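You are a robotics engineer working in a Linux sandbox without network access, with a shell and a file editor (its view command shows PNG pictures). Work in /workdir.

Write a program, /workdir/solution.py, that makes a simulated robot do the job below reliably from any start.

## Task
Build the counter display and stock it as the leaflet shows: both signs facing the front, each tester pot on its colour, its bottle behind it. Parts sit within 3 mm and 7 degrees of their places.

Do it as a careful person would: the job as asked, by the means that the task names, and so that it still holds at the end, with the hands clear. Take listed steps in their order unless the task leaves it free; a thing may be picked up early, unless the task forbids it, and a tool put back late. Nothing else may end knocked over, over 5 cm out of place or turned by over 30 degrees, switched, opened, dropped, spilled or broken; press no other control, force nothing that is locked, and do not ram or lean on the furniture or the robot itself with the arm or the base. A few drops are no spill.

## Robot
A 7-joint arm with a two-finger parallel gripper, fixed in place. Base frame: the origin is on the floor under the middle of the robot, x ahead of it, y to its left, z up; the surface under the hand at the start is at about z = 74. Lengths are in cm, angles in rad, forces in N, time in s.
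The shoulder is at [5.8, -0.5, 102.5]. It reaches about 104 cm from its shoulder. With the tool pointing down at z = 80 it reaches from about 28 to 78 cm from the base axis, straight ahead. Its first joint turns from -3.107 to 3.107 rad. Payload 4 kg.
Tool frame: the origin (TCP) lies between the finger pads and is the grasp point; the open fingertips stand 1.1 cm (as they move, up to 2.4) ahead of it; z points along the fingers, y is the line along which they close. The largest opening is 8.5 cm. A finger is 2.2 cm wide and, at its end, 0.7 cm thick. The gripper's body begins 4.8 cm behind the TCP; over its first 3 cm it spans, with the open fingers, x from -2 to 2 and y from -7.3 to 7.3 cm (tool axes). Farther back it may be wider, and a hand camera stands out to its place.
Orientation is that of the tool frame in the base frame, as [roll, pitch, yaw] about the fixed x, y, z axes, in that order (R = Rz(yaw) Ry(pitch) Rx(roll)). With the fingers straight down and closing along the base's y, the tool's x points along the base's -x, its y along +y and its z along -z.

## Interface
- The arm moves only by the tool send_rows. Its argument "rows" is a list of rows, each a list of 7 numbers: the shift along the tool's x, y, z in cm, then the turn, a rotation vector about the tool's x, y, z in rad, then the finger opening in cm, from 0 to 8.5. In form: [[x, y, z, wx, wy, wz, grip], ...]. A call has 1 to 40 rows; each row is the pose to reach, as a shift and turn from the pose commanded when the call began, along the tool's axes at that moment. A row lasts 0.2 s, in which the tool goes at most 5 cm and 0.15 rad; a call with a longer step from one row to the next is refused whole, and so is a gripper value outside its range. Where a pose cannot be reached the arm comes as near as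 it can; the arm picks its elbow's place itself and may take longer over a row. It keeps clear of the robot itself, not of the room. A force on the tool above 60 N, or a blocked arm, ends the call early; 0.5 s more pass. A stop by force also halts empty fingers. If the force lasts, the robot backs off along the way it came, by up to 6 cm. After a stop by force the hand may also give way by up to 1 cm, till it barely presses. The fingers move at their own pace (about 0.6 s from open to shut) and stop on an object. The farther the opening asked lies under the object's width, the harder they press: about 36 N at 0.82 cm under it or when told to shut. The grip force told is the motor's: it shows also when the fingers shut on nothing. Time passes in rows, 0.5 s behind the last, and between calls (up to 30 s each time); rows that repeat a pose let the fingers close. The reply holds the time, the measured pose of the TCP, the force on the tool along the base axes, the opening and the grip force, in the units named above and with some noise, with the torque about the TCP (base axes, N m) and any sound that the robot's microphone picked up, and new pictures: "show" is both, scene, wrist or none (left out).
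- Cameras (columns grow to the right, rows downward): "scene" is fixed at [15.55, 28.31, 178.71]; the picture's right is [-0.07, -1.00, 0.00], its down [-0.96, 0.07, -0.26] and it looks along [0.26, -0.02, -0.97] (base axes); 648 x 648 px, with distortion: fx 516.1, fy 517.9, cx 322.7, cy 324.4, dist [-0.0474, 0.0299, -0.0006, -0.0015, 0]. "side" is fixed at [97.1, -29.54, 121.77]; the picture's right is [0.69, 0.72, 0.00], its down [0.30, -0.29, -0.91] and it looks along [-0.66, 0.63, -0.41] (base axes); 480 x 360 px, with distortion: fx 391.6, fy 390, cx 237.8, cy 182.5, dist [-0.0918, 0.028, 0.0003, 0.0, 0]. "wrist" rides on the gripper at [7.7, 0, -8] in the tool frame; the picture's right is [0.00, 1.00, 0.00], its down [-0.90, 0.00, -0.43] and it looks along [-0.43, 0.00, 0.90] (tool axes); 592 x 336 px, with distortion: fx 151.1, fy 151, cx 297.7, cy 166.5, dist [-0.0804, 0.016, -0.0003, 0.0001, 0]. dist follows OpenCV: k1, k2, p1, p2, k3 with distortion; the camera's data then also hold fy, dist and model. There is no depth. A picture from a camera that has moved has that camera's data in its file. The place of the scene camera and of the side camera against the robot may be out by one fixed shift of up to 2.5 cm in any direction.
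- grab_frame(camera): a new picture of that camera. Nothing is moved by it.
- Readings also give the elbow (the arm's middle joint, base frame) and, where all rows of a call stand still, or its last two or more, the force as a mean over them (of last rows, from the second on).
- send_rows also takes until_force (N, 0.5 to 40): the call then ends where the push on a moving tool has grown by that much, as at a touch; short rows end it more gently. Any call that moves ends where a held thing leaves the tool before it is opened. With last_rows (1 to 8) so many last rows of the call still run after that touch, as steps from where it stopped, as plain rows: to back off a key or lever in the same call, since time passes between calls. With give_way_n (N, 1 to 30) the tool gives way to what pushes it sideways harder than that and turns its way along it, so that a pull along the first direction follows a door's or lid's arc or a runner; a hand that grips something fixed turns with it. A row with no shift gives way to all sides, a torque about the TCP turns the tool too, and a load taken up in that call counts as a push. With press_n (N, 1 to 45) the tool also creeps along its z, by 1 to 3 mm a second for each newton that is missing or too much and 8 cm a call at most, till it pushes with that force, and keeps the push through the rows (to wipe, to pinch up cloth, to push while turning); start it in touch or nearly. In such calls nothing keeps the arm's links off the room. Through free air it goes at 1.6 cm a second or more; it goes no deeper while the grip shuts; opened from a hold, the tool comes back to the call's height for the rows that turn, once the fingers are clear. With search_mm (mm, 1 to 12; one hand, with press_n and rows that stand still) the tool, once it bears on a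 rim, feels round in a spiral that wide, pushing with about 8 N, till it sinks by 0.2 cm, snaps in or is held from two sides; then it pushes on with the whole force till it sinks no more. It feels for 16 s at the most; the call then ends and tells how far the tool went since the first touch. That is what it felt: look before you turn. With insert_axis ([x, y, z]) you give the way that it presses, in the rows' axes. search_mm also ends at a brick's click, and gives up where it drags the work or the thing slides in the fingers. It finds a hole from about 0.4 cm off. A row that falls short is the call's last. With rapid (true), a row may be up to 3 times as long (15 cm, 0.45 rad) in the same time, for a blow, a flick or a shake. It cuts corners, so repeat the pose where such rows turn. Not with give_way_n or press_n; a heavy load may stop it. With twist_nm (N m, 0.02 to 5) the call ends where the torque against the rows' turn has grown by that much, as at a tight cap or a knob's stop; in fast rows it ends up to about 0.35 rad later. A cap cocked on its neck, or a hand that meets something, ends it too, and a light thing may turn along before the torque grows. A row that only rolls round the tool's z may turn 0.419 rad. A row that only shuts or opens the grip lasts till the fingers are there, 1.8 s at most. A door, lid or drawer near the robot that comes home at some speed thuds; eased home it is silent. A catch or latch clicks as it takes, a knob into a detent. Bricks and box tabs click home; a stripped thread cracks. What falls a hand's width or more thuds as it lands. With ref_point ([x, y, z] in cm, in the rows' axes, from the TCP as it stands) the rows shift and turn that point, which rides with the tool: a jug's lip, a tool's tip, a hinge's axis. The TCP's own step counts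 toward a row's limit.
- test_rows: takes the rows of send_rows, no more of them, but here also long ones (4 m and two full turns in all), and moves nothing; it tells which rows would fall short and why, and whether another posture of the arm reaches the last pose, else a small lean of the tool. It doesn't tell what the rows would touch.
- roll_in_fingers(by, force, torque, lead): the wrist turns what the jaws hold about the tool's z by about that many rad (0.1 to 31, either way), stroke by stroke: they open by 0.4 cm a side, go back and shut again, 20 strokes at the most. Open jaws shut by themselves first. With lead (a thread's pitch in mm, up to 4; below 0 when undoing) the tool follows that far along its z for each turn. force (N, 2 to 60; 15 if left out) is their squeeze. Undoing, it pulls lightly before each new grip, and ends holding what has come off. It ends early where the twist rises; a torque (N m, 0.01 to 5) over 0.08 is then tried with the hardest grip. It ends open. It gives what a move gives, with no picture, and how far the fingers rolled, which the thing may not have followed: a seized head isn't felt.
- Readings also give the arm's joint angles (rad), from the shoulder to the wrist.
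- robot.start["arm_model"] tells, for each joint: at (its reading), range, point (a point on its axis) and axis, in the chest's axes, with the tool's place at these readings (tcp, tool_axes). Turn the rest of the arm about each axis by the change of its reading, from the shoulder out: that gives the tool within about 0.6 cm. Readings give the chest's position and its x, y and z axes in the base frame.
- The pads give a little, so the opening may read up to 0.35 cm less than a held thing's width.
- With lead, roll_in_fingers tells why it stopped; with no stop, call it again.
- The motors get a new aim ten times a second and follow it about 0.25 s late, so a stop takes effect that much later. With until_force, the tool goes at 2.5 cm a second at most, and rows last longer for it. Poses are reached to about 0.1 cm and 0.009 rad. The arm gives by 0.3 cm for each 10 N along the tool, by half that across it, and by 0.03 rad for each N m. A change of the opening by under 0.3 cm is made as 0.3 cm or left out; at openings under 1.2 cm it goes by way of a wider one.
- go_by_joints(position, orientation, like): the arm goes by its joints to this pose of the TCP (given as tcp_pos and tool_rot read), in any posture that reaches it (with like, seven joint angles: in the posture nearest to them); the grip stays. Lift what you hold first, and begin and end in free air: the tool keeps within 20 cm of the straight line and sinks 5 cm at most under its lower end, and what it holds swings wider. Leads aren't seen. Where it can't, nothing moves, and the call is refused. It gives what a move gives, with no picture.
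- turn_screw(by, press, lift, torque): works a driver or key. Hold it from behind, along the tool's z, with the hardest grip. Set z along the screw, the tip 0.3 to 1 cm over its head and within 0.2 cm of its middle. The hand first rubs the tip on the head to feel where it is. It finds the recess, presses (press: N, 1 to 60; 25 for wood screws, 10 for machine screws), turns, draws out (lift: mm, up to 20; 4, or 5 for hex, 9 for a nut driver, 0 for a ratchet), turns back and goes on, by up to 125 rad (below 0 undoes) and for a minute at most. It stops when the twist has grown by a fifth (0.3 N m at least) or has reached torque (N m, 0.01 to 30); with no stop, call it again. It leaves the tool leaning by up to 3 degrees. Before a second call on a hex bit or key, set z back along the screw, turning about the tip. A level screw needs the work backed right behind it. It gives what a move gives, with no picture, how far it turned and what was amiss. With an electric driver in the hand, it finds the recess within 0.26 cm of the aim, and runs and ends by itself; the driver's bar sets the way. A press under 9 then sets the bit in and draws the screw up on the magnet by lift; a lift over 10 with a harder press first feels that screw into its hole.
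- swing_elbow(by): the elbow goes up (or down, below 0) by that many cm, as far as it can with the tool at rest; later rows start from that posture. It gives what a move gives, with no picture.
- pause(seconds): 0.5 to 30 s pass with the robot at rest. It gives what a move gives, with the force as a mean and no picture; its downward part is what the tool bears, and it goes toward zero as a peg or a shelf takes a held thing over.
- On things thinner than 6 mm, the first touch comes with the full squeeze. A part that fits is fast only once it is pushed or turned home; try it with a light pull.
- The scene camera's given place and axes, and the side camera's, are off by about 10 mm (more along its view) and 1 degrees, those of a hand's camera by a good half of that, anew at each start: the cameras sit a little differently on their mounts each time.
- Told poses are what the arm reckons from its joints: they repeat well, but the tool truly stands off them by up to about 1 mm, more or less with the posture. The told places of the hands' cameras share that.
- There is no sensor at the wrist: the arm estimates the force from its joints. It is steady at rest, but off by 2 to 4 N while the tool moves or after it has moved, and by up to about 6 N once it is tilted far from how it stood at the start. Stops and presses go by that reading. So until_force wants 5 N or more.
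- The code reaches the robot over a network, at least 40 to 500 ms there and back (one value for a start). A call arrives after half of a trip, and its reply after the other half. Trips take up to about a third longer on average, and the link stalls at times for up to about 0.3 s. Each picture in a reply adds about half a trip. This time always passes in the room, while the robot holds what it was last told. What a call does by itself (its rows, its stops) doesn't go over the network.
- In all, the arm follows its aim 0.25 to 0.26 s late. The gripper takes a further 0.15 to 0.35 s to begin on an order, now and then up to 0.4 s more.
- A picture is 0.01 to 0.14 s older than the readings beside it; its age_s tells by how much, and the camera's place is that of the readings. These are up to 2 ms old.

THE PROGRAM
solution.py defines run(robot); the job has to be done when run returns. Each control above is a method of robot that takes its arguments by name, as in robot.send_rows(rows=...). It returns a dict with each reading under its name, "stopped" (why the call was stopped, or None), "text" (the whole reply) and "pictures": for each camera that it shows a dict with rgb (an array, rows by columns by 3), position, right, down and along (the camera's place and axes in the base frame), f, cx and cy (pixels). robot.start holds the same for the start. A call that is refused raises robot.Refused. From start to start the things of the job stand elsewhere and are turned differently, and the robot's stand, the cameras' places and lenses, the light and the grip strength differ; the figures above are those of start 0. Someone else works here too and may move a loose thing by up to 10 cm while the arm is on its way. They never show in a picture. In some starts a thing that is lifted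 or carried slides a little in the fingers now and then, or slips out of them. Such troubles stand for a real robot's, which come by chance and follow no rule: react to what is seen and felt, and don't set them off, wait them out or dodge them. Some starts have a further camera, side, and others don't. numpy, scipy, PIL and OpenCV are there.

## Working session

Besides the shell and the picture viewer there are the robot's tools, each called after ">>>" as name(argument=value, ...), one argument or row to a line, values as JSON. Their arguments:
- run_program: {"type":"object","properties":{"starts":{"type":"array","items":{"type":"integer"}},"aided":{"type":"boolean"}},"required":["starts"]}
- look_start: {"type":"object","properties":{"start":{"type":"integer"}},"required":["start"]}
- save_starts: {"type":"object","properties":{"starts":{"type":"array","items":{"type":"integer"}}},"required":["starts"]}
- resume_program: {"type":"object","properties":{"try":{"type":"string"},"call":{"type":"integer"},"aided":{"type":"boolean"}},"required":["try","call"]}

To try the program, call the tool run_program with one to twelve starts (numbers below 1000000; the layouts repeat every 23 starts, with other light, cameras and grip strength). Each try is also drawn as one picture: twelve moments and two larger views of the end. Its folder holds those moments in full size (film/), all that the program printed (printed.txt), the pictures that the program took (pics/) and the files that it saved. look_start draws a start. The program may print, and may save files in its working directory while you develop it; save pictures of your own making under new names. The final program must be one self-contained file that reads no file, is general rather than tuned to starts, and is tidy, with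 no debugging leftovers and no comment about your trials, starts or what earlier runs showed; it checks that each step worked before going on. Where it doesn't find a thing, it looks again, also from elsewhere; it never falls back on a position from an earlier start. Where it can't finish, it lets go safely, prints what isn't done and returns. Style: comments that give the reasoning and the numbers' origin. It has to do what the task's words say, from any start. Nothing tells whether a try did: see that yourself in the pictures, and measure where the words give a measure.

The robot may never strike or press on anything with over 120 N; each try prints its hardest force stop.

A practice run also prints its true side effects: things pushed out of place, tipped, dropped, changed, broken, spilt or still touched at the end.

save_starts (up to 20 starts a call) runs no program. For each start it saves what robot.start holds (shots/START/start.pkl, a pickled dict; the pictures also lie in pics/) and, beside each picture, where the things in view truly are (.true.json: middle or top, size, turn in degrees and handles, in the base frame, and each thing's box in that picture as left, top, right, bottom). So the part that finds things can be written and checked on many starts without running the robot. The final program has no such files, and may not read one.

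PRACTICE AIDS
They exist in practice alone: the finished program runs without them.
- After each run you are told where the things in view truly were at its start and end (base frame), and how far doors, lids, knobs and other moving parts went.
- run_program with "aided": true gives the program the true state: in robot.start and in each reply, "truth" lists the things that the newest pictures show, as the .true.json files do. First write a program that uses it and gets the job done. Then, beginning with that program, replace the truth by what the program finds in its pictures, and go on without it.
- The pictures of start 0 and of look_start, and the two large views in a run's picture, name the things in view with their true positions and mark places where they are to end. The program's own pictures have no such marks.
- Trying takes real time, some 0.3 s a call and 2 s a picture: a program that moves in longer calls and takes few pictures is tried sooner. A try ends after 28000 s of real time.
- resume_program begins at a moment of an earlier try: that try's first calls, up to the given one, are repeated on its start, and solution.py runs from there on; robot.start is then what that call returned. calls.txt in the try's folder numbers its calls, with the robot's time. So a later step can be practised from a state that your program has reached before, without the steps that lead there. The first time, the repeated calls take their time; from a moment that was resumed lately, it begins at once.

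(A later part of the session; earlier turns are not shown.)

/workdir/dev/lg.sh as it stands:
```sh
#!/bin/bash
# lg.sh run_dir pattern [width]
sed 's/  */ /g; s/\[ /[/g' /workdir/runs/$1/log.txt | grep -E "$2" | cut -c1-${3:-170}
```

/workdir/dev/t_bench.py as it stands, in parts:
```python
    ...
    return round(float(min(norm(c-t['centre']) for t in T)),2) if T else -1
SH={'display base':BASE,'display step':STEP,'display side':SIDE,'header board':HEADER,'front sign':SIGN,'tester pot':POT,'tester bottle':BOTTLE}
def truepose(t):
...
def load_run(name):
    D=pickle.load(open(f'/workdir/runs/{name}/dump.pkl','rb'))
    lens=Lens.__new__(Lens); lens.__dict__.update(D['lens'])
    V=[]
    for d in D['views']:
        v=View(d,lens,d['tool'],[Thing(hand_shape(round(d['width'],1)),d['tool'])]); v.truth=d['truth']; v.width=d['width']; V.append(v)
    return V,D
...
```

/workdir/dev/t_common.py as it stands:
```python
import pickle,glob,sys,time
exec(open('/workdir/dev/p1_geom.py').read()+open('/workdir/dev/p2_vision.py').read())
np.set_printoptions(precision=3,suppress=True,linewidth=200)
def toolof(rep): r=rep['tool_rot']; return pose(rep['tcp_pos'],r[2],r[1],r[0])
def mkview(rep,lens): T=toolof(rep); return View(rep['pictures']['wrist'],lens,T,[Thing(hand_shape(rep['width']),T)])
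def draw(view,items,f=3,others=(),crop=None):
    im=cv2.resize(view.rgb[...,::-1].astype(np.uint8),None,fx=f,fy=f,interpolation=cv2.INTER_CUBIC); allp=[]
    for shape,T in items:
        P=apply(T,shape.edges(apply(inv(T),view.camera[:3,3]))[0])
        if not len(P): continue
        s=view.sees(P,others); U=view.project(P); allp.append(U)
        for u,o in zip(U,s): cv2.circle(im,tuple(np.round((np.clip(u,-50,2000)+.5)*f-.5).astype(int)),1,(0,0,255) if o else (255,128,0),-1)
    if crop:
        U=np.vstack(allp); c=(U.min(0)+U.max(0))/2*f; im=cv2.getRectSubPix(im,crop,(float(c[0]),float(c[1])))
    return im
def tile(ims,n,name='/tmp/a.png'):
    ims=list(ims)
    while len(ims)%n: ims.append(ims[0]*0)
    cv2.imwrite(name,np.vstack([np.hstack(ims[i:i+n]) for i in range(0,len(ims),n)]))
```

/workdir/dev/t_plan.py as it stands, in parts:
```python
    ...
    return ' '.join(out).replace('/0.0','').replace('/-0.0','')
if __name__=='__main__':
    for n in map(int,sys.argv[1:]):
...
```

View /workdir/runs/011_start3/film.png

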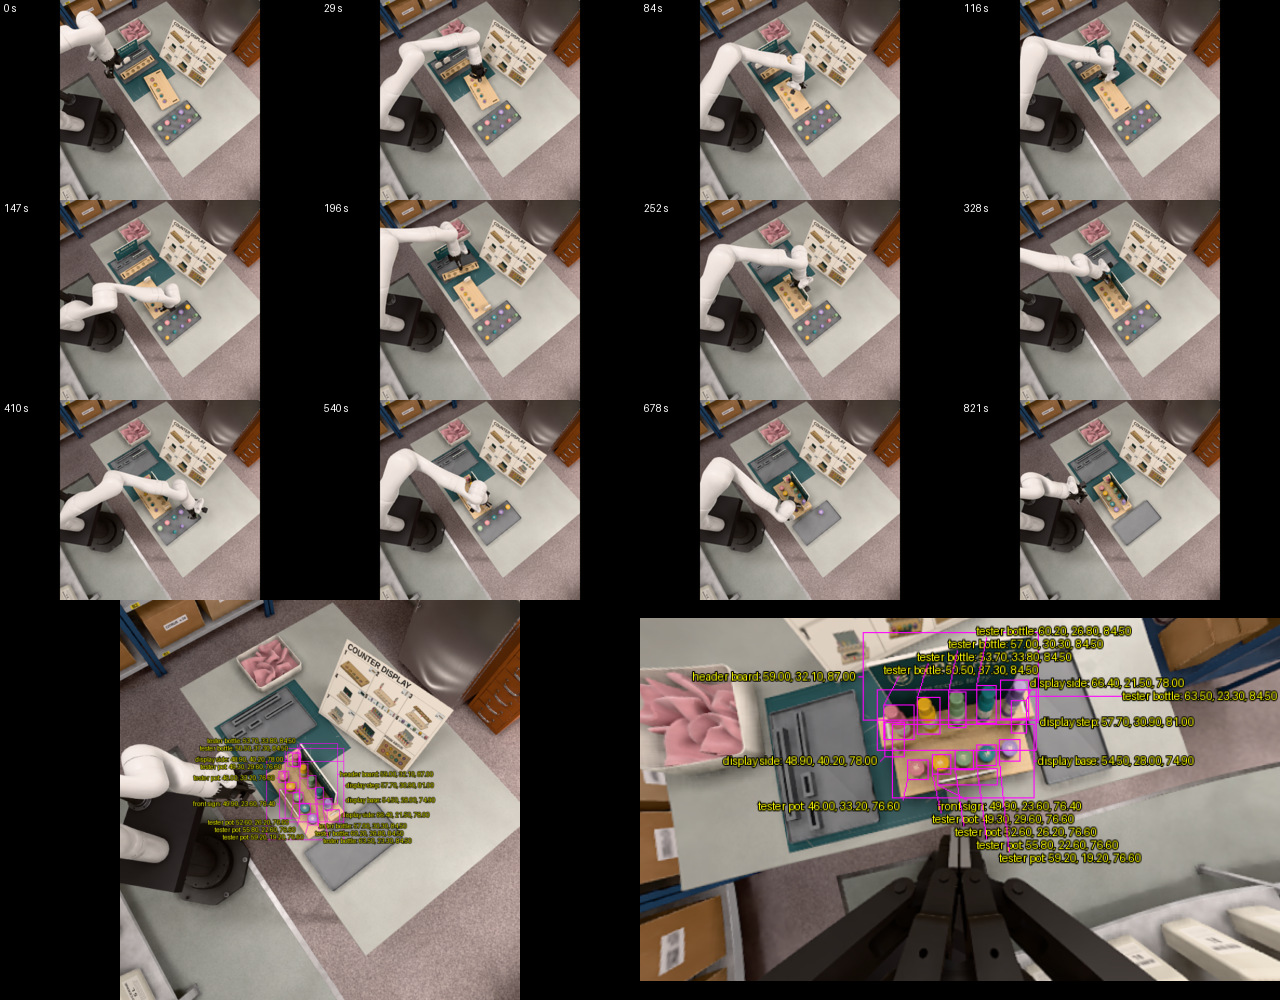

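```bash
cd /workdir/dev; cat > seg.sh <<'EOF'
#!/bin/bash
# seg.sh run n(th part) [width] [maxlines]
sed 's/  */ /g; s/\[ /[/g; s/ q \[[^]]*\]//; s/truth-off/T/' /workdir/runs/$1/log.txt | awk -v n=$2 '/=====/{k++} k==n' | grep -v "^ view" | cut -c1-${3:-170} | head -${4:-60}
EOF
chmod +x seg.sh; ./seg.sh 011_start3 5 190 42
```

```text
===== bottle
plan bottle 1.811 lean -0.4 wind 0.694 0.062
 [265s] rows 26 [81.95 14.2 87.12] F [-0.8 1.8 -1.8] M [-0.04 -0.2 -0.19] w 3.8 ff 0.1 
fit bottle sup 0.871 89 d [-0.021 -0.094 -0.012 0. 0.001 -0.079] T [0.1 -0.02 -0.07] tilt 0
 [267s] rows 4 [82.08 14.21 85.19] F [-1.8 0.5 -0.3] M [-0.03 -0.41 -0.06] w 3.8 ff 0.0 
 [269s] rows 9 until_force=8 [82.01 14.19 82.29] F [-0.3 1.7 0.1] M [-0.27 -0.21 -0.09] w 3.8 ff 0.0 
fit bottle sup 0.762 88 d [-0.029 0.018 -0.017 -0. 0.001 -0.051] T [0.07 -0.03 -0.09] tilt 0
fit bottle sup 0.827 176 d [-0.001 -0.013 -0.013 -0. 0.001 0.098] T [0.08 -0.03 -0.1 ] tilt 0
 [272s] rows 6 [82.01 14.19 82.3 ] F [-0.3 1.7 0.2] M [-0.29 -0.23 -0.1 ] w 2.08 ff 28.3 
closed 2.08 28.3
 [273s] rows 6 [81.96 14.1 84.74] F [-1.2 1.7 -2. ] M [0.05 -0.31 -0.09] w 2.03 ff 28.2 
 [281s] rows 32 [49.96 36.78 92.63] F [-2.1 1. -1.2] M [0.14 -0.22 -0.29] w 2.03 ff 28.2 
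HAND bottle 0.43 27 [0.137 -0.005 0.179 0. -0.031 0. ] T [0.14 0.05 1. ] tilt 1 w 2.03
fit base sup 0.839 142 d [0.078 0.076 0.001 0. -0. 0.002] T [0.12 -0.09 -0.03] tilt 0
fit step sup 0.639 196 d [-0.071 0.007 -0.006 -0. -0. -0.003] T [0.08 0.06 0.01] tilt 0
 [283s] rows 6 [50.17 36.88 90.56] F [-0.3 2.5 1.1] M [-0.26 -0.05 -0.18] w 2.03 ff 28.7 
HAND bottle 0.309 17 [0.005 0. 0.009 0. -0.001 0. ] T [0.11 0.01 1.05] tilt 1 w 2.03
fit step sup 0.614 161 d [-0.018 -0.021 -0. 0. -0. -0. ] T [0.05 0.06 0.01] tilt 0
 [286s] rows 19 until_force=6 [50.1 36.96 90.01] F [-0.9 2. 0.5] M [0.02 -0.12 -0.17] w 2.03 ff 28.9 stopped in row 10: TOUCH 
DOWN 1.126 [0.002 -0.029]
 [303s] rows 10 press_n=10 search_mm=4 [50.03 37. 89.95] F [0.4 0. 8.2] M [-0.07 -0.02 -0.08] w 2.03 ff 28.7 the tool went since the first touch: [-0.05, 0.02, -0.05]
SEARCHED 1.075 [0.099 0.039]
TROUBLE bottle it did not go in [50.03 37. 89.95] T [0.67 0.58 2.17] tilt 0
 [305s] rows 7 [49.84 36.99 92.38] F [-1.7 0.7 -2.7] M [0.24 -0.3 -0.18] w 2.03 ff 28.0 
 [306s] rows 6 [50.12 36.89 92.66] F [-1.5 1.9 -1.4] M [-0.05 -0.29 -0.27] w 2.03 ff 28.1 
HAND bottle 0.298 28 [0.13 0.001 0.168 -0. -0.04 -0. ] T [0.09 0.11 0.93] tilt 0 w 2.03
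fit base sup 0.739 140 d [-0.031 0.036 -0.002 0. -0. -0.004] T [0.13 -0.05 -0.03] tilt 0
fit step sup 0.74 160 d [-0.013 -0.091 -0.007 0. 0. 0.008] T [0.09 0.04 0. ] tilt 0
 [308s] rows 6 [49.99 36.91 90.56] F [-1.1 1.2 -0.1] M [-0.06 -0.07 -0.23] w 2.03 ff 28.2 
HAND bottle 0.243 18 [-0.034 0.001 -0.067 0. 0.005 0. ] T [0.09 0. 1.11] tilt 1 w 2.03
fit step sup 0.655 161 d [-0.001 -0.008 -0.004 0. -0. 0. ] T [0.08 0.03 -0. ] tilt 0
 [311s] rows 19 until_force=6 [49.99 36.88 90. ] F [-1.7 0.3 -0.6] M [0.05 -0.21 -0.15] w 2.03 ff 28.5 stopped in row 11: TOUCH 
DOWN 1.126 [-0.022 0.035]
 [328s] rows 10 press_n=10 search_mm=4 [50.04 36.92 89.95] F [-3.2 0.1 8.5] M [-0.08 -0.21 -0.18] w 2.03 ff 27.8 the tool went since the first touch: [0.04, 0.02, -0.04]
SEARCHED 1.081 [0.098 0.043]
TROUBLE bottle it did not go in [50.04 36.92 89.95] T [0.65 0.59 2.16] tilt 0
 [330s] rows 7 [49.91 36.9 92.35] F [-0.7 0.1 -2.4] M [0.15 -0.16 -0.04] w 2.03 ff 27.7 
SETTLE
 [335s] rows 18 [38.82 50.13 86.28] F [0.1 0.3 -0.5] M [0.04 -0.1 -0.18] w 2.03 ff 28.2 
HAND bottle 0.516 34 [0.175 0.008 0.263 -0. -0.036 -0. ] T [0.15 0.13 0.89] tilt 0 w 2.03
 [340s] rows 29 until_force=6 [38.75 50.04 83.45] F [-1. 0.9 1.2] M [-0.12 -0.12 -0.08] w 2.03 ff 28.3 stopped in row 19: TOUCH 
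 [341s] rows 5 [38.74 50.08 83.53] F [-0.3 1.2 -0.5] M [-0.09 -0.14 -0.11] w 2.03 ff 28.1 
```

```bash
cd /workdir/dev; ./seg.sh 011_start4 2 190 60 | tail -52
```

```text
 [123s] rows 6 [5.74 50.74 79.88] F [0.3 -0.2 0. ] M [-0.19 0.21 0.01] w 5.4 ff 18.0 
closed 5.4 18.0
 [124s] rows 6 [5.74 50.72 82.36] F [0.5 0.4 -0.3] M [-0.05 -0.01 -0.02] w 5.4 ff 18.3 
 [131s] rows 28 [24.83 44.48 84.09] F [-0.7 0.5 0.6] M [-0.05 -0.04 -0.1 ] w 5.4 ff 18.5 
 [133s] rows 7 [27.28 43.78 84.16] F [0.8 0.3 1.1] M [0.09 0.16 -0.18] w 5.4 ff 18.3 
HAND side 0.697 51 [-0.128 0.005 -0.075 0. 0.088 -0. ] T [0. 0.05 0.64] tilt 0 w 5.4
fit base sup 0.976 179 d [0.015 -0.012 -0.04 -0. 0. 0.004] T [-0.04 0.09 -0.06] tilt 0
 [135s] rows 6 [27.34 43.63 81.96] F [0.3 -1.3 0.5] M [0.12 0.02 -0.14] w 5.4 ff 18.1 
HAND side 0.639 52 [-0.076 -0.007 0.053 -0. 0.066 0. ] T [0.06 0.03 0.51] tilt 4 w 5.4
fit base sup 0.987 140 d [-0.015 -0.024 0.021 -0.001 -0.001 0. ] T [-0.01 0.09 -0.04] tilt 0
 [137s] rows 21 until_force=6 [27.35 43.66 81.7 ] F [0.7 -0.2 2. ] M [-0.13 0.02 -0.08] w 5.4 ff 17.4 stopped in row 7: TOUCH 
DOWN 1.527 [-0.017 0.004]
 [143s] rows 10 press_n=10 search_mm=4 [27.63 43.43 80.7 ] F [-1.2 1.1 1.5] M [-0.07 0.02 0.09] w 5.4 ff 18.0 stopped in row 10: it sank and bears again, or is held from two sides; the comma
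SEARCHED 0.53 [0.245 0.044]
TROUBLE side it did not go in [27.63 43.43 80.7 ] T [-0.08 0.15 -0.64] tilt 5
 [145s] rows 7 [27.68 43.46 83.7 ] F [0.7 -0.7 1.5] M [-0.01 0.06 0.12] w 5.4 ff 17.6 
 [147s] rows 6 [27.33 43.67 84.16] F [0.3 0. -0.1] M [-0.13 0. 0.06] w 5.4 ff 17.2 
HAND side 0.797 52 [-0.03 -0.005 0.101 0. 0.048 -0. ] T [0.08 0.04 0.46] tilt 4 w 5.4
fit base sup 0.994 168 d [0.005 -0.027 0.005 0. -0. -0.003] T [0.01 0.12 -0.03] tilt 0
 [149s] rows 6 [27.31 43.71 82.17] F [-0.9 -0.3 0.8] M [-0.11 0.08 -0.11] w 5.4 ff 17.6 
HAND side 0.634 52 [-0.042 -0.005 0.085 0. 0.053 0. ] T [0.07 0.04 0.48] tilt 2 w 5.4
fit base sup 0.989 145 d [-0.026 0.04 -0.018 0. -0. -0. ] T [-0. 0.07 -0.05] tilt 0
 [151s] rows 22 until_force=6 [27.37 43.76 81.7 ] F [0.1 -0.7 1.2] M [-0.07 0.11 -0.07] w 5.4 ff 17.6 stopped in row 9: TOUCH 
DOWN 1.498 [-0.036 0.093]
 [156s] rows 10 press_n=10 search_mm=4 [27.45 43.55 80.66] F [-0.7 -0.4 2.7] M [-0.1 0.03 -0.19] w 5.4 ff 17.9 stopped in row 10: it sank and bears again, or is held from two sides; the comm
SEARCHED 0.458 [0.181 -0.013]
TROUBLE side it did not go in [27.45 43.55 80.66] T [-0.07 0.09 -0.68] tilt 2
 [158s] rows 7 [27.5 43.55 83.69] F [1. 1.1 -0.8] M [-0.12 0.04 -0.1 ] w 5.4 ff 18.1 
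SETTLE
 [160s] rows 8 [36.53 34.71 85.13] F [0.2 0.2 -0.1] M [-0.06 -0.08 0.08] w 5.4 ff 17.7 
HAND side 0.772 52 [-0.016 0.004 0.105 -0. 0.045 0. ] T [0.1 0.05 0.42] tilt 2 w 5.4
 [165s] rows 30 until_force=6 [36.53 34.79 81.64] F [0.2 0.3 1. ] M [-0.17 0.17 0.2 ] w 5.4 ff 17.6 stopped in row 21: TOUCH 
 [167s] rows 5 [36.55 34.78 81.77] F [-0.4 -0.2 0.8] M [-0.1 0.15 0.14] w 5.4 ff 17.5 
 [169s] rows 5 [36.55 34.78 81.77] F [-0.5 -0.3 0.9] M [-0.09 0.14 0.14] w 6.11 ff 0.1 
 [171s] rows 7 [36.56 34.71 81.03] F [-0.7 -0.4 0.9] M [-0.07 0.09 0.06] w 6.11 ff 0.1 
 [173s] rows 6 [36.55 34.71 81.05] F [-0.7 -0.5 1.3] M [-0.05 0.07 0.05] w 5.4 ff 18.2 
closed 5.4 18.2
 [175s] rows 6 [36.47 34.79 83.52] F [0.3 1. -0.6] M [-0.25 0.18 -0.06] w 5.4 ff 17.2 
 [178s] rows 9 [27.38 43.69 84.09] F [0.3 0.7 -0.3] M [-0.09 0.14 0.07] w 5.4 ff 17.8 
HAND side 0.906 50 [-0.055 -0.002 -0.163 -0. -0.034 0. ] T [0.06 -0.08 0.09] tilt 1 w 5.4
fit base sup 0.996 180 d [0.03 -0.01 -0.006 0. 0. 0.002] T [-0.02 0.1 -0.06] tilt 0
 [180s] rows 6 [27.44 43.63 81.83] F [0.1 0.2 -0.2] M [-0.17 0.17 0.24] w 5.4 ff 17.4 
HAND side 0.729 52 [0.051 0.006 0.153 0. -0.009 0. ] T [0.17 -0.12 -0.18] tilt 3 w 5.4
fit base sup 0.996 138 d [-0.036 0.005 0.004 -0. -0. -0.001] T [0. 0.07 -0.05] tilt 0
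 [183s] rows 19 until_force=6 [27.32 43.77 81.06] F [1. 0. 0.8] M [-0.09 0.27 0.1 ] w 5.4 ff 17.8 stopped in row 10: TOUCH 
DOWN 0.839 [-0.06 0.027]
 [188s] rows 10 press_n=10 search_mm=4 [27.33 43.34 80.04] F [1.1 0. -0.1] M [-0.08 0.26 0.1 ] w 5.4 ff 17.7 stopped in row 10: it sank and bears again, or is held from two sides; the comman
SEARCHED -0.181 [0.26 -0.245]
 [190s] rows 5 [27.32 43.34 80.11] F [0.8 0. -0.5] M [-0.06 0.26 0.06] w 5.4 ff 17.5 
 [192s] rows 5 [27.32 43.34 80.11] F [0.8 0. -0.2] M [-0.07 0.27 0.06] w 6.11 ff 0.2 
 [194s] rows 9 [27.32 43.33 85.37] F [0.8 -0.5 -0.1] M [0.06 0.34 -0.17] w 6.11 ff 0.0 
fit base sup 0.98 164 d [0.005 0.081 -0.006 -0. -0. 0.009] T [0.04 0.12 -0.06] tilt 0
```

```bash
cd /workdir/dev; cat > t_h2.py <<'EOF'
from t_bench import *
import t_common as tc, re
def hand_views(run):
    """(view index, part name, line) for every HAND check"""
    out=[];v=None
    for l in open(f'/workdir/runs/{run}/log.txt'):
        m=re.match(r'\s+view (\d+)',l)
        if m: v=int(m.group(1))
        if l.startswith('HAND'):
            T=re.search(r'truth-off \[(.*?)\] tilt (\d+)',l)
            out.append((v,l.split()[1],np.array(T.group(1).split(),float) if T else None,int(T.group(2)) if T else None,l))
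    return out
if __name__=='__main__':
    ims=[]
    for run,pick in (('011_start3',lambda h:h[1]=='bottle'),('011_start4',lambda h:h[1]=='side'),('011_start4',lambda h:h[1]=='header')):
        V,D=load_run(run); H=[h for h in hand_views(run) if pick(h)]
        H=[H[0],H[1],H[5],H[6]] if 'start3' in run else [H[0],H[2],H[3],H[8]] if H[0][1]=='side' else [H[0],H[1],H[5],H[6]]
        for v,n,T,t,l in H:
            im=V[v].rgb[100:336,180:416,::-1].astype(np.uint8); im=cv2.resize(im,None,fx=1.6,fy=1.6,interpolation=cv2.INTER_CUBIC)
            cv2.putText(im,f'{v} {n} dz={T[2]} t={t}',(5,20),0,.6,(0,0,255),2); ims.append(im)
    tc.tile(ims,4)
EOF
python3 t_h2.py; ./lg.sh 011_start4 "HAND header" 150
```

```text
HAND header board 0.701 77 [-0.143 0.006 0.095 -0.003 0.032 0.003] truth-off [0.03 0.04 1.21] tilt 0 w 0.48
HAND header board 0.593 82 [0.002 0.035 -0.015 -0.004 0.037 0.003] truth-off [-0.04 0.18 1.3 ] tilt 2 w 0.53
HAND header board 0.625 80 [-0.013 0.021 -0.005 -0.003 0.037 0.002] truth-off [0.03 0.06 1.21] tilt 0 w 0.48
HAND header board 0.764 81 [-0.103 0.013 0.081 -0.003 0.032 0.001] truth-off [0.13 -0.01 1.17] tilt 0 w 0.48
HAND header board 0.687 79 [-0.095 -0.024 0.091 0. 0.032 0. ] truth-off [-0.14 0.06 1.08] tilt 0 w 0.48
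HAND header board 0.82 80 [-0.016 0.023 0.066 -0.004 0.015 0. ] truth-off [-0.04 0.18 -0.03] tilt 0 w 0.48
HAND header board 0.733 80 [-0.014 0.028 0.078 -0.004 0.012 0. ] truth-off [-0.03 0.11 -0.14] tilt 1 w 0.48
```

View /tmp/a.png

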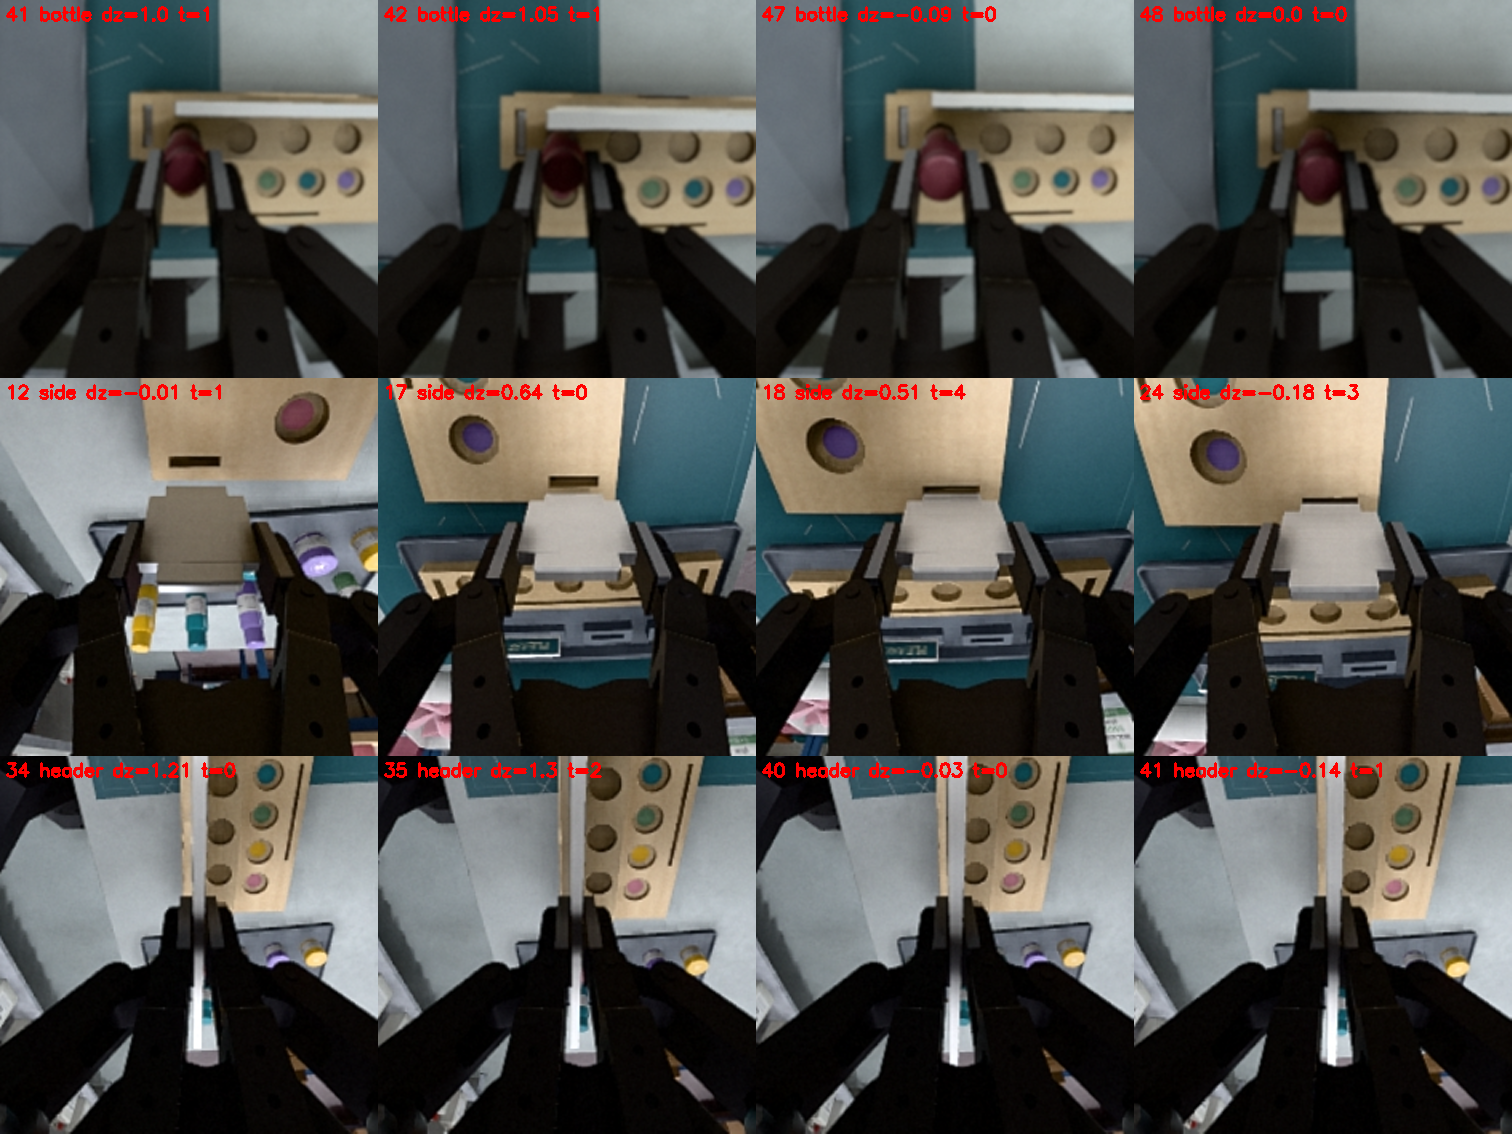

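```bash
cd /workdir/dev; for s in 0 8 3 4; do echo "-- $s"; sed 's/  */ /g; s/\[ /[/g; s/truth-off/T/' ../runs/011_start$s/log.txt | grep -E "HAND|DOWN" | grep -B1 DOWN | grep -v '^--' | paste - - | sed 's/HAND //; s/header board/header/; s/front sign/sign/; s/ w [0-9.]*//; s/DOWN \([-0-9.]*\).*/D \1/' | python3 -c "
import sys,re
for l in sys.stdin:
    n=l.split()[0]; B=re.findall(r'\[(.*?)\]',l); d=[float(x) for x in B[0].split()]
    print(n[:3],l.split()[1][:4],'dx%.2f dz%.2f r%.3f'%(d[0],d[2],d[4]),'T',B[1] if len(B)>1 else '',l.split(']')[-1].replace('\t',' ').strip())
"; done
```

```text
-- 0
sid 0.93 dx-0.01 dz-0.04 r-0.010 T -0.02 -0.04 -0.11 tilt 2 D -0.043
sid 0.94 dx0.01 dz-0.04 r-0.026 T -0.03 -0.05 -0.04 tilt 1 D -0.016
ste 0.92 dx-0.00 dz-0.01 r-0.001 T -0. 0.03 0.01 tilt 0 D 0.03
hea 0.97 dx-0.06 dz0.02 r0.006 T -0.04 -0.03 -0.03 tilt 1 D -0.033
bot 0.86 dx-0.19 dz-0.04 r0.109 T -0.25 0.2 -0.07 tilt 1 D 0.761
bot 0.78 dx0.01 dz-0.03 r-0.005 T -0.03 0.03 -0.06 tilt 1 D 0.006
bot 0.78 dx-0.01 dz-0.04 r-0.004 T 0.07 -0.01 -0.07 tilt 0 D 0.007
bot 0.70 dx0.01 dz-0.01 r-0.011 T 0.02 -0.03 -0.15 tilt 1 D -0.046
bot 0.79 dx0.02 dz-0.00 r-0.013 T 0.01 0.04 -0.03 tilt 2 D -0.04
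pot 0.79 dx-0.06 dz-0.02 r0.018 T 0.01 0.06 -0.03 tilt 1 D 0.086
pot 0.78 dx-0.02 dz0.01 r0.004 T 0.02 0.01 -0.05 tilt 0 D 0.366
pot 0.73 dx-0.04 dz0.01 r0.015 T 0.07 0.03 0.  tilt 1 D 0.025
pot 0.70 dx-0.03 dz0.04 r0.006 T 0.11 0.06 -0.05 tilt 1 D 0.021
pot 0.70 dx-0.03 dz0.01 r0.007 T 0.11 0.01 -0.09 tilt 1 D 0.01
sig 0.98 dx0.03 dz-0.01 r-0.005 T -0.02 -0.01 -0.04 tilt 1 D -0.095
-- 8
sid 0.95 dx0.04 dz-0.01 r-0.031 T 0.09 -0.17 0.02 tilt 2 D 0.061
sid 0.72 dx0.03 dz-0.04 r-0.035 T -0.09 0.08 0.03 tilt 1 D 0.08
ste 0.88 dx-0.00 dz-0.01 r-0.003 T 0.02 0.01 0.04 tilt 1 D 0.046
hea 0.82 dx-0.00 dz-0.05 r-0.002 T 0.01 -0.06 0.03 tilt 1 D 0.0
bot 0.72 dx0.01 dz-0.03 r-0.009 T 0.03 -0.04 -0.04 tilt 1 D 0.0
bot 0.73 dx-0.01 dz-0.07 r0.003 T 0.04 0.02 -0.03 tilt 1 D -0.034
bot 0.51 dx0.03 dz-0.00 r-0.016 T 0.05 0.01 -0.11 tilt 1 D -0.046
bot 0.42 dx0.00 dz-0.03 r-0.006 T 0.06 -0.04 -0.08 tilt 1 D -0.1
bot 0.61 dx0.04 dz-0.02 r-0.029 T -0.05 -0.08 -0.  tilt 1 D 0.726
pot 0.69 dx-0.01 dz-0.01 r0.005 T 0.01 -0.04 -0.02 tilt 0 D 0.0
pot 0.84 dx-0.04 dz-0.01 r0.020 T 0. -0.07 -0.01 tilt 0 D 0.058
pot 0.80 dx-0.04 dz-0.01 r0.015 T -0.06 -0.09 0.06 tilt 1 D 0.084
pot 0.73 dx-0.01 dz0.00 r0.013 T -0.06 -0.05 -0.1  tilt 0 D 0.014
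pot 0.67 dx-0.01 dz-0.01 r0.007 T -0.03 -0.04 0.06 tilt 0 D 0.023
sig 0.79 dx-0.05 dz-0.01 r0.004 T -0.05 0.09 -0.08 tilt 0 D -0.131
-- 3
sid 0.81 dx0.03 dz-0.02 r-0.033 T 0.04 -0.03 0.02 tilt 2 D 0.075
sid 0.89 dx0.04 dz-0.02 r-0.022 T 0.02 -0.05 -0.08 tilt 1 D 0.004
ste 0.96 dx-0.00 dz-0.02 r-0.000 T 0.02 -0.04 0.03 tilt 1 D 0.063
hea 0.87 dx0.03 dz-0.04 r-0.006 T 0.07 -0.06 -0.04 tilt 0 D 0.011
bot 0.30 dx0.01 dz0.01 r-0.001 T 0.11 0.01 1.05 tilt 1 D 1.126
bot 0.24 dx-0.03 dz-0.07 r0.005 T 0.09 0. 1.11 tilt 1 D 1.126
bot 0.29 dx0.04 dz-0.04 r-0.032 T -0.07 -0.11 0.  tilt 0 D -0.001
bot 0.37 dx-0.07 dz-0.08 r0.016 T 0.04 -0.04 -0.12 tilt 1 D -0.028
bot 0.87 dx-0.02 dz-0.07 r-0.007 T 0.04 -0.06 -0.06 tilt 1 D -0.044
bot 0.67 dx0.01 dz-0.04 r-0.007 T 0.08 0.01 -0.1  tilt 0 D -0.067
bot 0.68 dx0.00 dz-0.03 r-0.004 T 0.03 0.03 -0.13 tilt 0 D -0.079
pot 0.73 dx-0.01 dz-0.00 r0.006 T -0.03 0.01 0.02 tilt 0 D -0.115
pot 0.81 dx-0.02 dz-0.02 r0.003 T 0. 0.01 -0.01 tilt 0 D -0.014
pot 0.66 dx-0.01 dz-0.01 r0.000 T 0.04 0.02 -0.09 tilt 0 D -0.022
pot 0.70 dx0.03 dz-0.00 r-0.011 T -0.02 -0.02 -0.08 tilt 0 D -0.012
pot 0.70 dx-0.01 dz0.01 r0.001 T -0.04 0.02 -0.  tilt 0 D 0.012
sig 0.93 dx0.00 dz-0.00 r-0.004 T 0. -0.02 -0.02 tilt 1 D -0.097
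-- 4
sid 0.92 dx0.04 dz-0.01 r-0.036 T -0.03 0.12 -0.01 tilt 2 D 0.022
sid 0.63 dx-0.08 dz0.05 r0.066 T 0.06 0.03 0.51 tilt 4 D 1.527
sid 0.63 dx-0.04 dz0.09 r0.053 T 0.07 0.04 0.48 tilt 2 D 1.498
sid 0.72 dx0.05 dz0.15 r-0.009 T 0.17 -0.12 -0.18 tilt 3 D 0.839
ste 0.84 dx0.01 dz-0.01 r0.001 T 0. 0.09 0.04 tilt 0 D 0.03
hea 0.59 dx0.00 dz-0.01 r0.037 T -0.04 0.18 1.3  tilt 2 D 1.341
hea 0.76 dx-0.10 dz0.08 r0.032 T 0.13 -0.01 1.17 tilt 0 D 1.161
hea 0.73 dx-0.01 dz0.08 r0.012 T -0.03 0.11 -0.14 tilt 1 D -0.082
bot 0.76 dx0.01 dz-0.04 r-0.014 T -0.04 0.06 -0.13 tilt 1 D 0.003
bot 0.85 dx0.03 dz-0.03 r-0.008 T -0.04 0.09 -0.08 tilt 1 D 0.003
bot 0.84 dx0.01 dz-0.06 r-0.008 T 0.03 0.04 -0.14 tilt 1 D -0.019
bot 0.87 dx0.04 dz-0.03 r-0.015 T 0.03 0.1 -0.02 tilt 1 D -0.006
bot 0.79 dx0.02 dz-0.01 r-0.010 T -0.08 0. -0.04 tilt 1 D -0.059
pot 0.82 dx0.01 dz0.03 r-0.018 T 0.04 0. -0.04 tilt 2 D 0.042
pot 0.84 dx0.01 dz-0.00 r-0.017 T 0.02 -0.06 -0.06 tilt 1 D -0.005
pot 0.77 dx-0.01 dz-0.02 r-0.005 T 0.04 0. -0.07 tilt 0 D 0.0
pot 0.70 dx0.00 dz0.02 r-0.024 T 0.04 -0.03 -0.1  tilt 1 D -0.033
pot 0.73 dx-0.04 dz0.01 r-0.002 T -0.01 0.03 -0.06 tilt 1 D 0.023
sig 0.83 dx-0.01 dz0.03 r-0.005 T 0.03 0.13 0.01 tilt 0 D 0.007
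```

```bash
cd /workdir/dev; ./seg.sh 011_start8 11 200 32; ./seg.sh 011_start3 3 200 30 | tail -22
```

```text
===== pot
plan pot 1.807 lean 0.4 wind -2.45 1.696
 [536s] rows 33 [48.29 33.87 98.01] F [0.1 -1.5 0.8] M [0.23 0.14 0.07] w 4.69 ff 0.0 
 [544s] rows 31 [70.4 30.56 84.4 ] F [0.4 -2.5 2.9] M [0.23 0.38 0.18] w 4.69 ff 0.1 
fit pot sup 0.716 80 d [-0.02 0.061 -0.009 0. 0. -0. ] T [0.01 -0.03 -0.08] tilt 0
 [546s] rows 4 [70.49 30.75 81. ] F [-0.7 -3.6 2.6] M [0.41 0.18 0.14] w 4.69 ff 0.1 
 [548s] rows 9 until_force=8 [70.57 30.59 78.42] F [0. -2.9 4.2] M [0.24 0.38 0.16] w 4.69 ff 0.1 
fit pot sup 0.092 81 d [-0.157 0.212 0. -0. -0. 0. ] T [7.17 4.09 -0.08] tilt 0
TROUBLE pot it is not between the fingers [70.57 30.59 78.42] T [6.99 4.02 0.96] tilt 0
 [551s] rows 10 [70.53 30.56 86.43] F [-0.3 -1.9 0.5] M [0.2 0.34 -0.05] w 4.69 ff 0.0 
 [556s] rows 19 [70.76 30.53 90.24] F [-0.3 -1. 2.8] M [0. 0.32 -0.02] w 0.0 ff 26.7 
 [562s] rows 25 [64.66 32.75 86.84] F [-0.9 -0.8 0.9] M [0.1 0. 0.01] w 0.0 ff 26.3 
 [567s] rows 20 [62.07 26.66 88.48] F [0.4 1. 0.6] M [-0.23 0.07 0.33] w 0.0 ff 25.9 
 [573s] rows 25 [66.96 33.69 97.34] F [-2.6 -1.3 -0.2] M [0.09 -0.27 0.15] w 0.0 ff 26.3 
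stock 2 []
spot pot [(1.32, 0.79, 0, 305), (1.27, 0.8, 1, 305), (1.04, 0.8, 1, 305)] T [-0.07 0.02 -0.07] tilt 0
 [580s] rows 9 [68.05 23.08 88.5 ] F [-1.7 -1.3 0.8] M [0.23 0.14 0.07] w 0.0 ff 26.3 
 [586s] rows 21 [64.23 21.85 88.56] F [-0.4 0.3 1. ] M [-0.01 0.19 0.1 ] w 0.0 ff 26.0 
 [590s] rows 14 [61.75 25.44 86.87] F [-1.5 -2.2 1.4] M [0.33 -0.05 0.2 ] w 0.0 ff 26.8 
 [594s] rows 17 [67.81 23.61 88.49] F [-0.2 -1.7 1.9] M [0.21 0.48 0.02] w 0.0 ff 26.5 
stock 2 []
spot pot [(1.53, 0.89, 0, 278), (1.46, 0.89, 1, 277), (1.25, 0.79, 178, 198)] T [-0.07 -0.01 -0.05] tilt 0
plan pot 1.477 lean 0.4 wind -1.234 1.696
 [605s] rows 11 [67.99 22.77 84.5 ] F [0.3 -1.8 2.9] M [0.14 0.08 -0.12] w 4.69 ff 0.1 
fit pot sup 0.866 80 d [-0.028 0.029 -0.006 0. 0. 0. ] T [-0.06 0.03 -0.05] tilt 0
 [607s] rows 4 [68.09 22.81 81.08] F [1.2 -2.1 2.4] M [0.2 0.38 0.09] w 4.69 ff 0.1 
 [610s] rows 9 until_force=8 [68.04 22.81 78.34] F [1.9 -3. 2.1] M [0.4 0.44 0.12] w 4.69 ff 0.1 
fit pot sup 0.814 82 d [-0.073 0.01 0.012 -0. 0. -0. ] T [-0.08 0.1 -0.04] tilt 0
fit pot sup 0.816 162 d [0.07 -0.009 0.023 -0. 0. -0. ] T [-0.06 0.03 -0.02] tilt 0
 [612s] rows 6 [68.05 22.81 78.35] F [2. -3.1 2.3] M [0.41 0.42 0.11] w 3.4 ff 33.8 
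closed 3.4 33.8
 [614s] rows 6 [68.01 22.84 80.86] F [0.2 -2.2 0.2] M [0.34 0.31 -0.08] w 3.4 ff 34.0 
 [163s] rows 6 [39.25 50.58 76.65] F [-2.1 0.9 -0.9] M [0.05 -0.04 -0.07] w 5.59 ff 31.0 
closed 5.59 31.0
 [165s] rows 6 [39.28 50.56 79.21] F [-1. 1. -3.5] M [0. 0.05 -0.11] w 5.59 ff 30.8 
 [167s] rows 25 [43.35 46.19 84.42] F [-1.7 1.5 -1.7] M [-0.04 -0.14 -0.04] w 4.6 ff 0.1 stopped in row 6: the held thing left the tool; the commanded pose is now the measured one 
TROUBLE step stopped in row 6: the held thing left the tool; the commanded pose is [43.35 46.19 84.42] T [1.05 -1.21 8.02] tilt 5
 [169s] rows 10 [43.37 46.21 92.39] F [-2. 1. -1.9] M [0.02 -0.1 -0.17] w 4.6 ff 0.2 
 [174s] rows 19 [43.71 45.57 89.49] F [-0.2 1.9 -1.9] M [-0.1 0.07 -0.1 ] w 0.0 ff 27.0 
 [178s] rows 17 [37.63 45.12 88.2 ] F [0.2 0.8 -1.6] M [0.25 -0.03 -0.05] w 0.0 ff 26.4 
 [181s] rows 14 [43.56 46.89 89.53] F [-2.4 0. -0.6] M [0.06 -0.13 -0.07] w 0.0 ff 26.8 
 [186s] rows 21 [42.65 46.19 89.47] F [-1.9 3. -1.4] M [-0.19 -0.22 -0.16] w 0.0 ff 26.6 
stock 0 []
spot step [(1.44, 0.98, 6, 1148), (1.37, 0.98, 6, 1148), (1.32, 0.76, 1, 1148)] T [0. -0.02 -0.03] tilt 5
plan step 0.76 lean -0.0 wind -0.427 -1.361
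 [196s] rows 27 [41.84 48.06 84.43] F [-0.9 0.1 0.3] M [0.09 -0.1 -0.19] w 6.99 ff 0.1 
fit step sup 0.977 308 d [0.027 -0.007 -0.025 0.013 0.001 0. ] T [0.04 -0.02 -0.06] tilt 5
 [198s] rows 5 [42.08 47.71 80.23] F [-1.4 1. 0.9] M [0.1 -0.21 0.04] w 6.99 ff 0.0 
 [200s] rows 10 until_force=8 [42.31 47.48 77.24] F [-2.1 2.2 -1. ] M [-0.17 -0.16 -0.07] w 6.99 ff 0.0 
fit step sup 0.963 256 d [-0.009 -0.004 0.027 -0.009 -0.003 0.002] T [0.02 -0.02 -0.03] tilt 5
fit step sup 0.963 564 d [-0.001 0.003 -0.007 0.003 0.001 -0.001] T [0.02 -0.02 -0.04] tilt 5
 [203s] rows 6 [42.31 47.49 77.17] F [-2.2 1.2 -0.7] M [-0.05 -0.22 -0.08] w 5.59 ff 30.4 
closed 5.59 30.4
 [205s] rows 6 [42.19 47.73 79.68] F [-1.5 -0.2 -4.1] M [0.19 -0.28 -0.11] w 5.59 ff 30.7 
```

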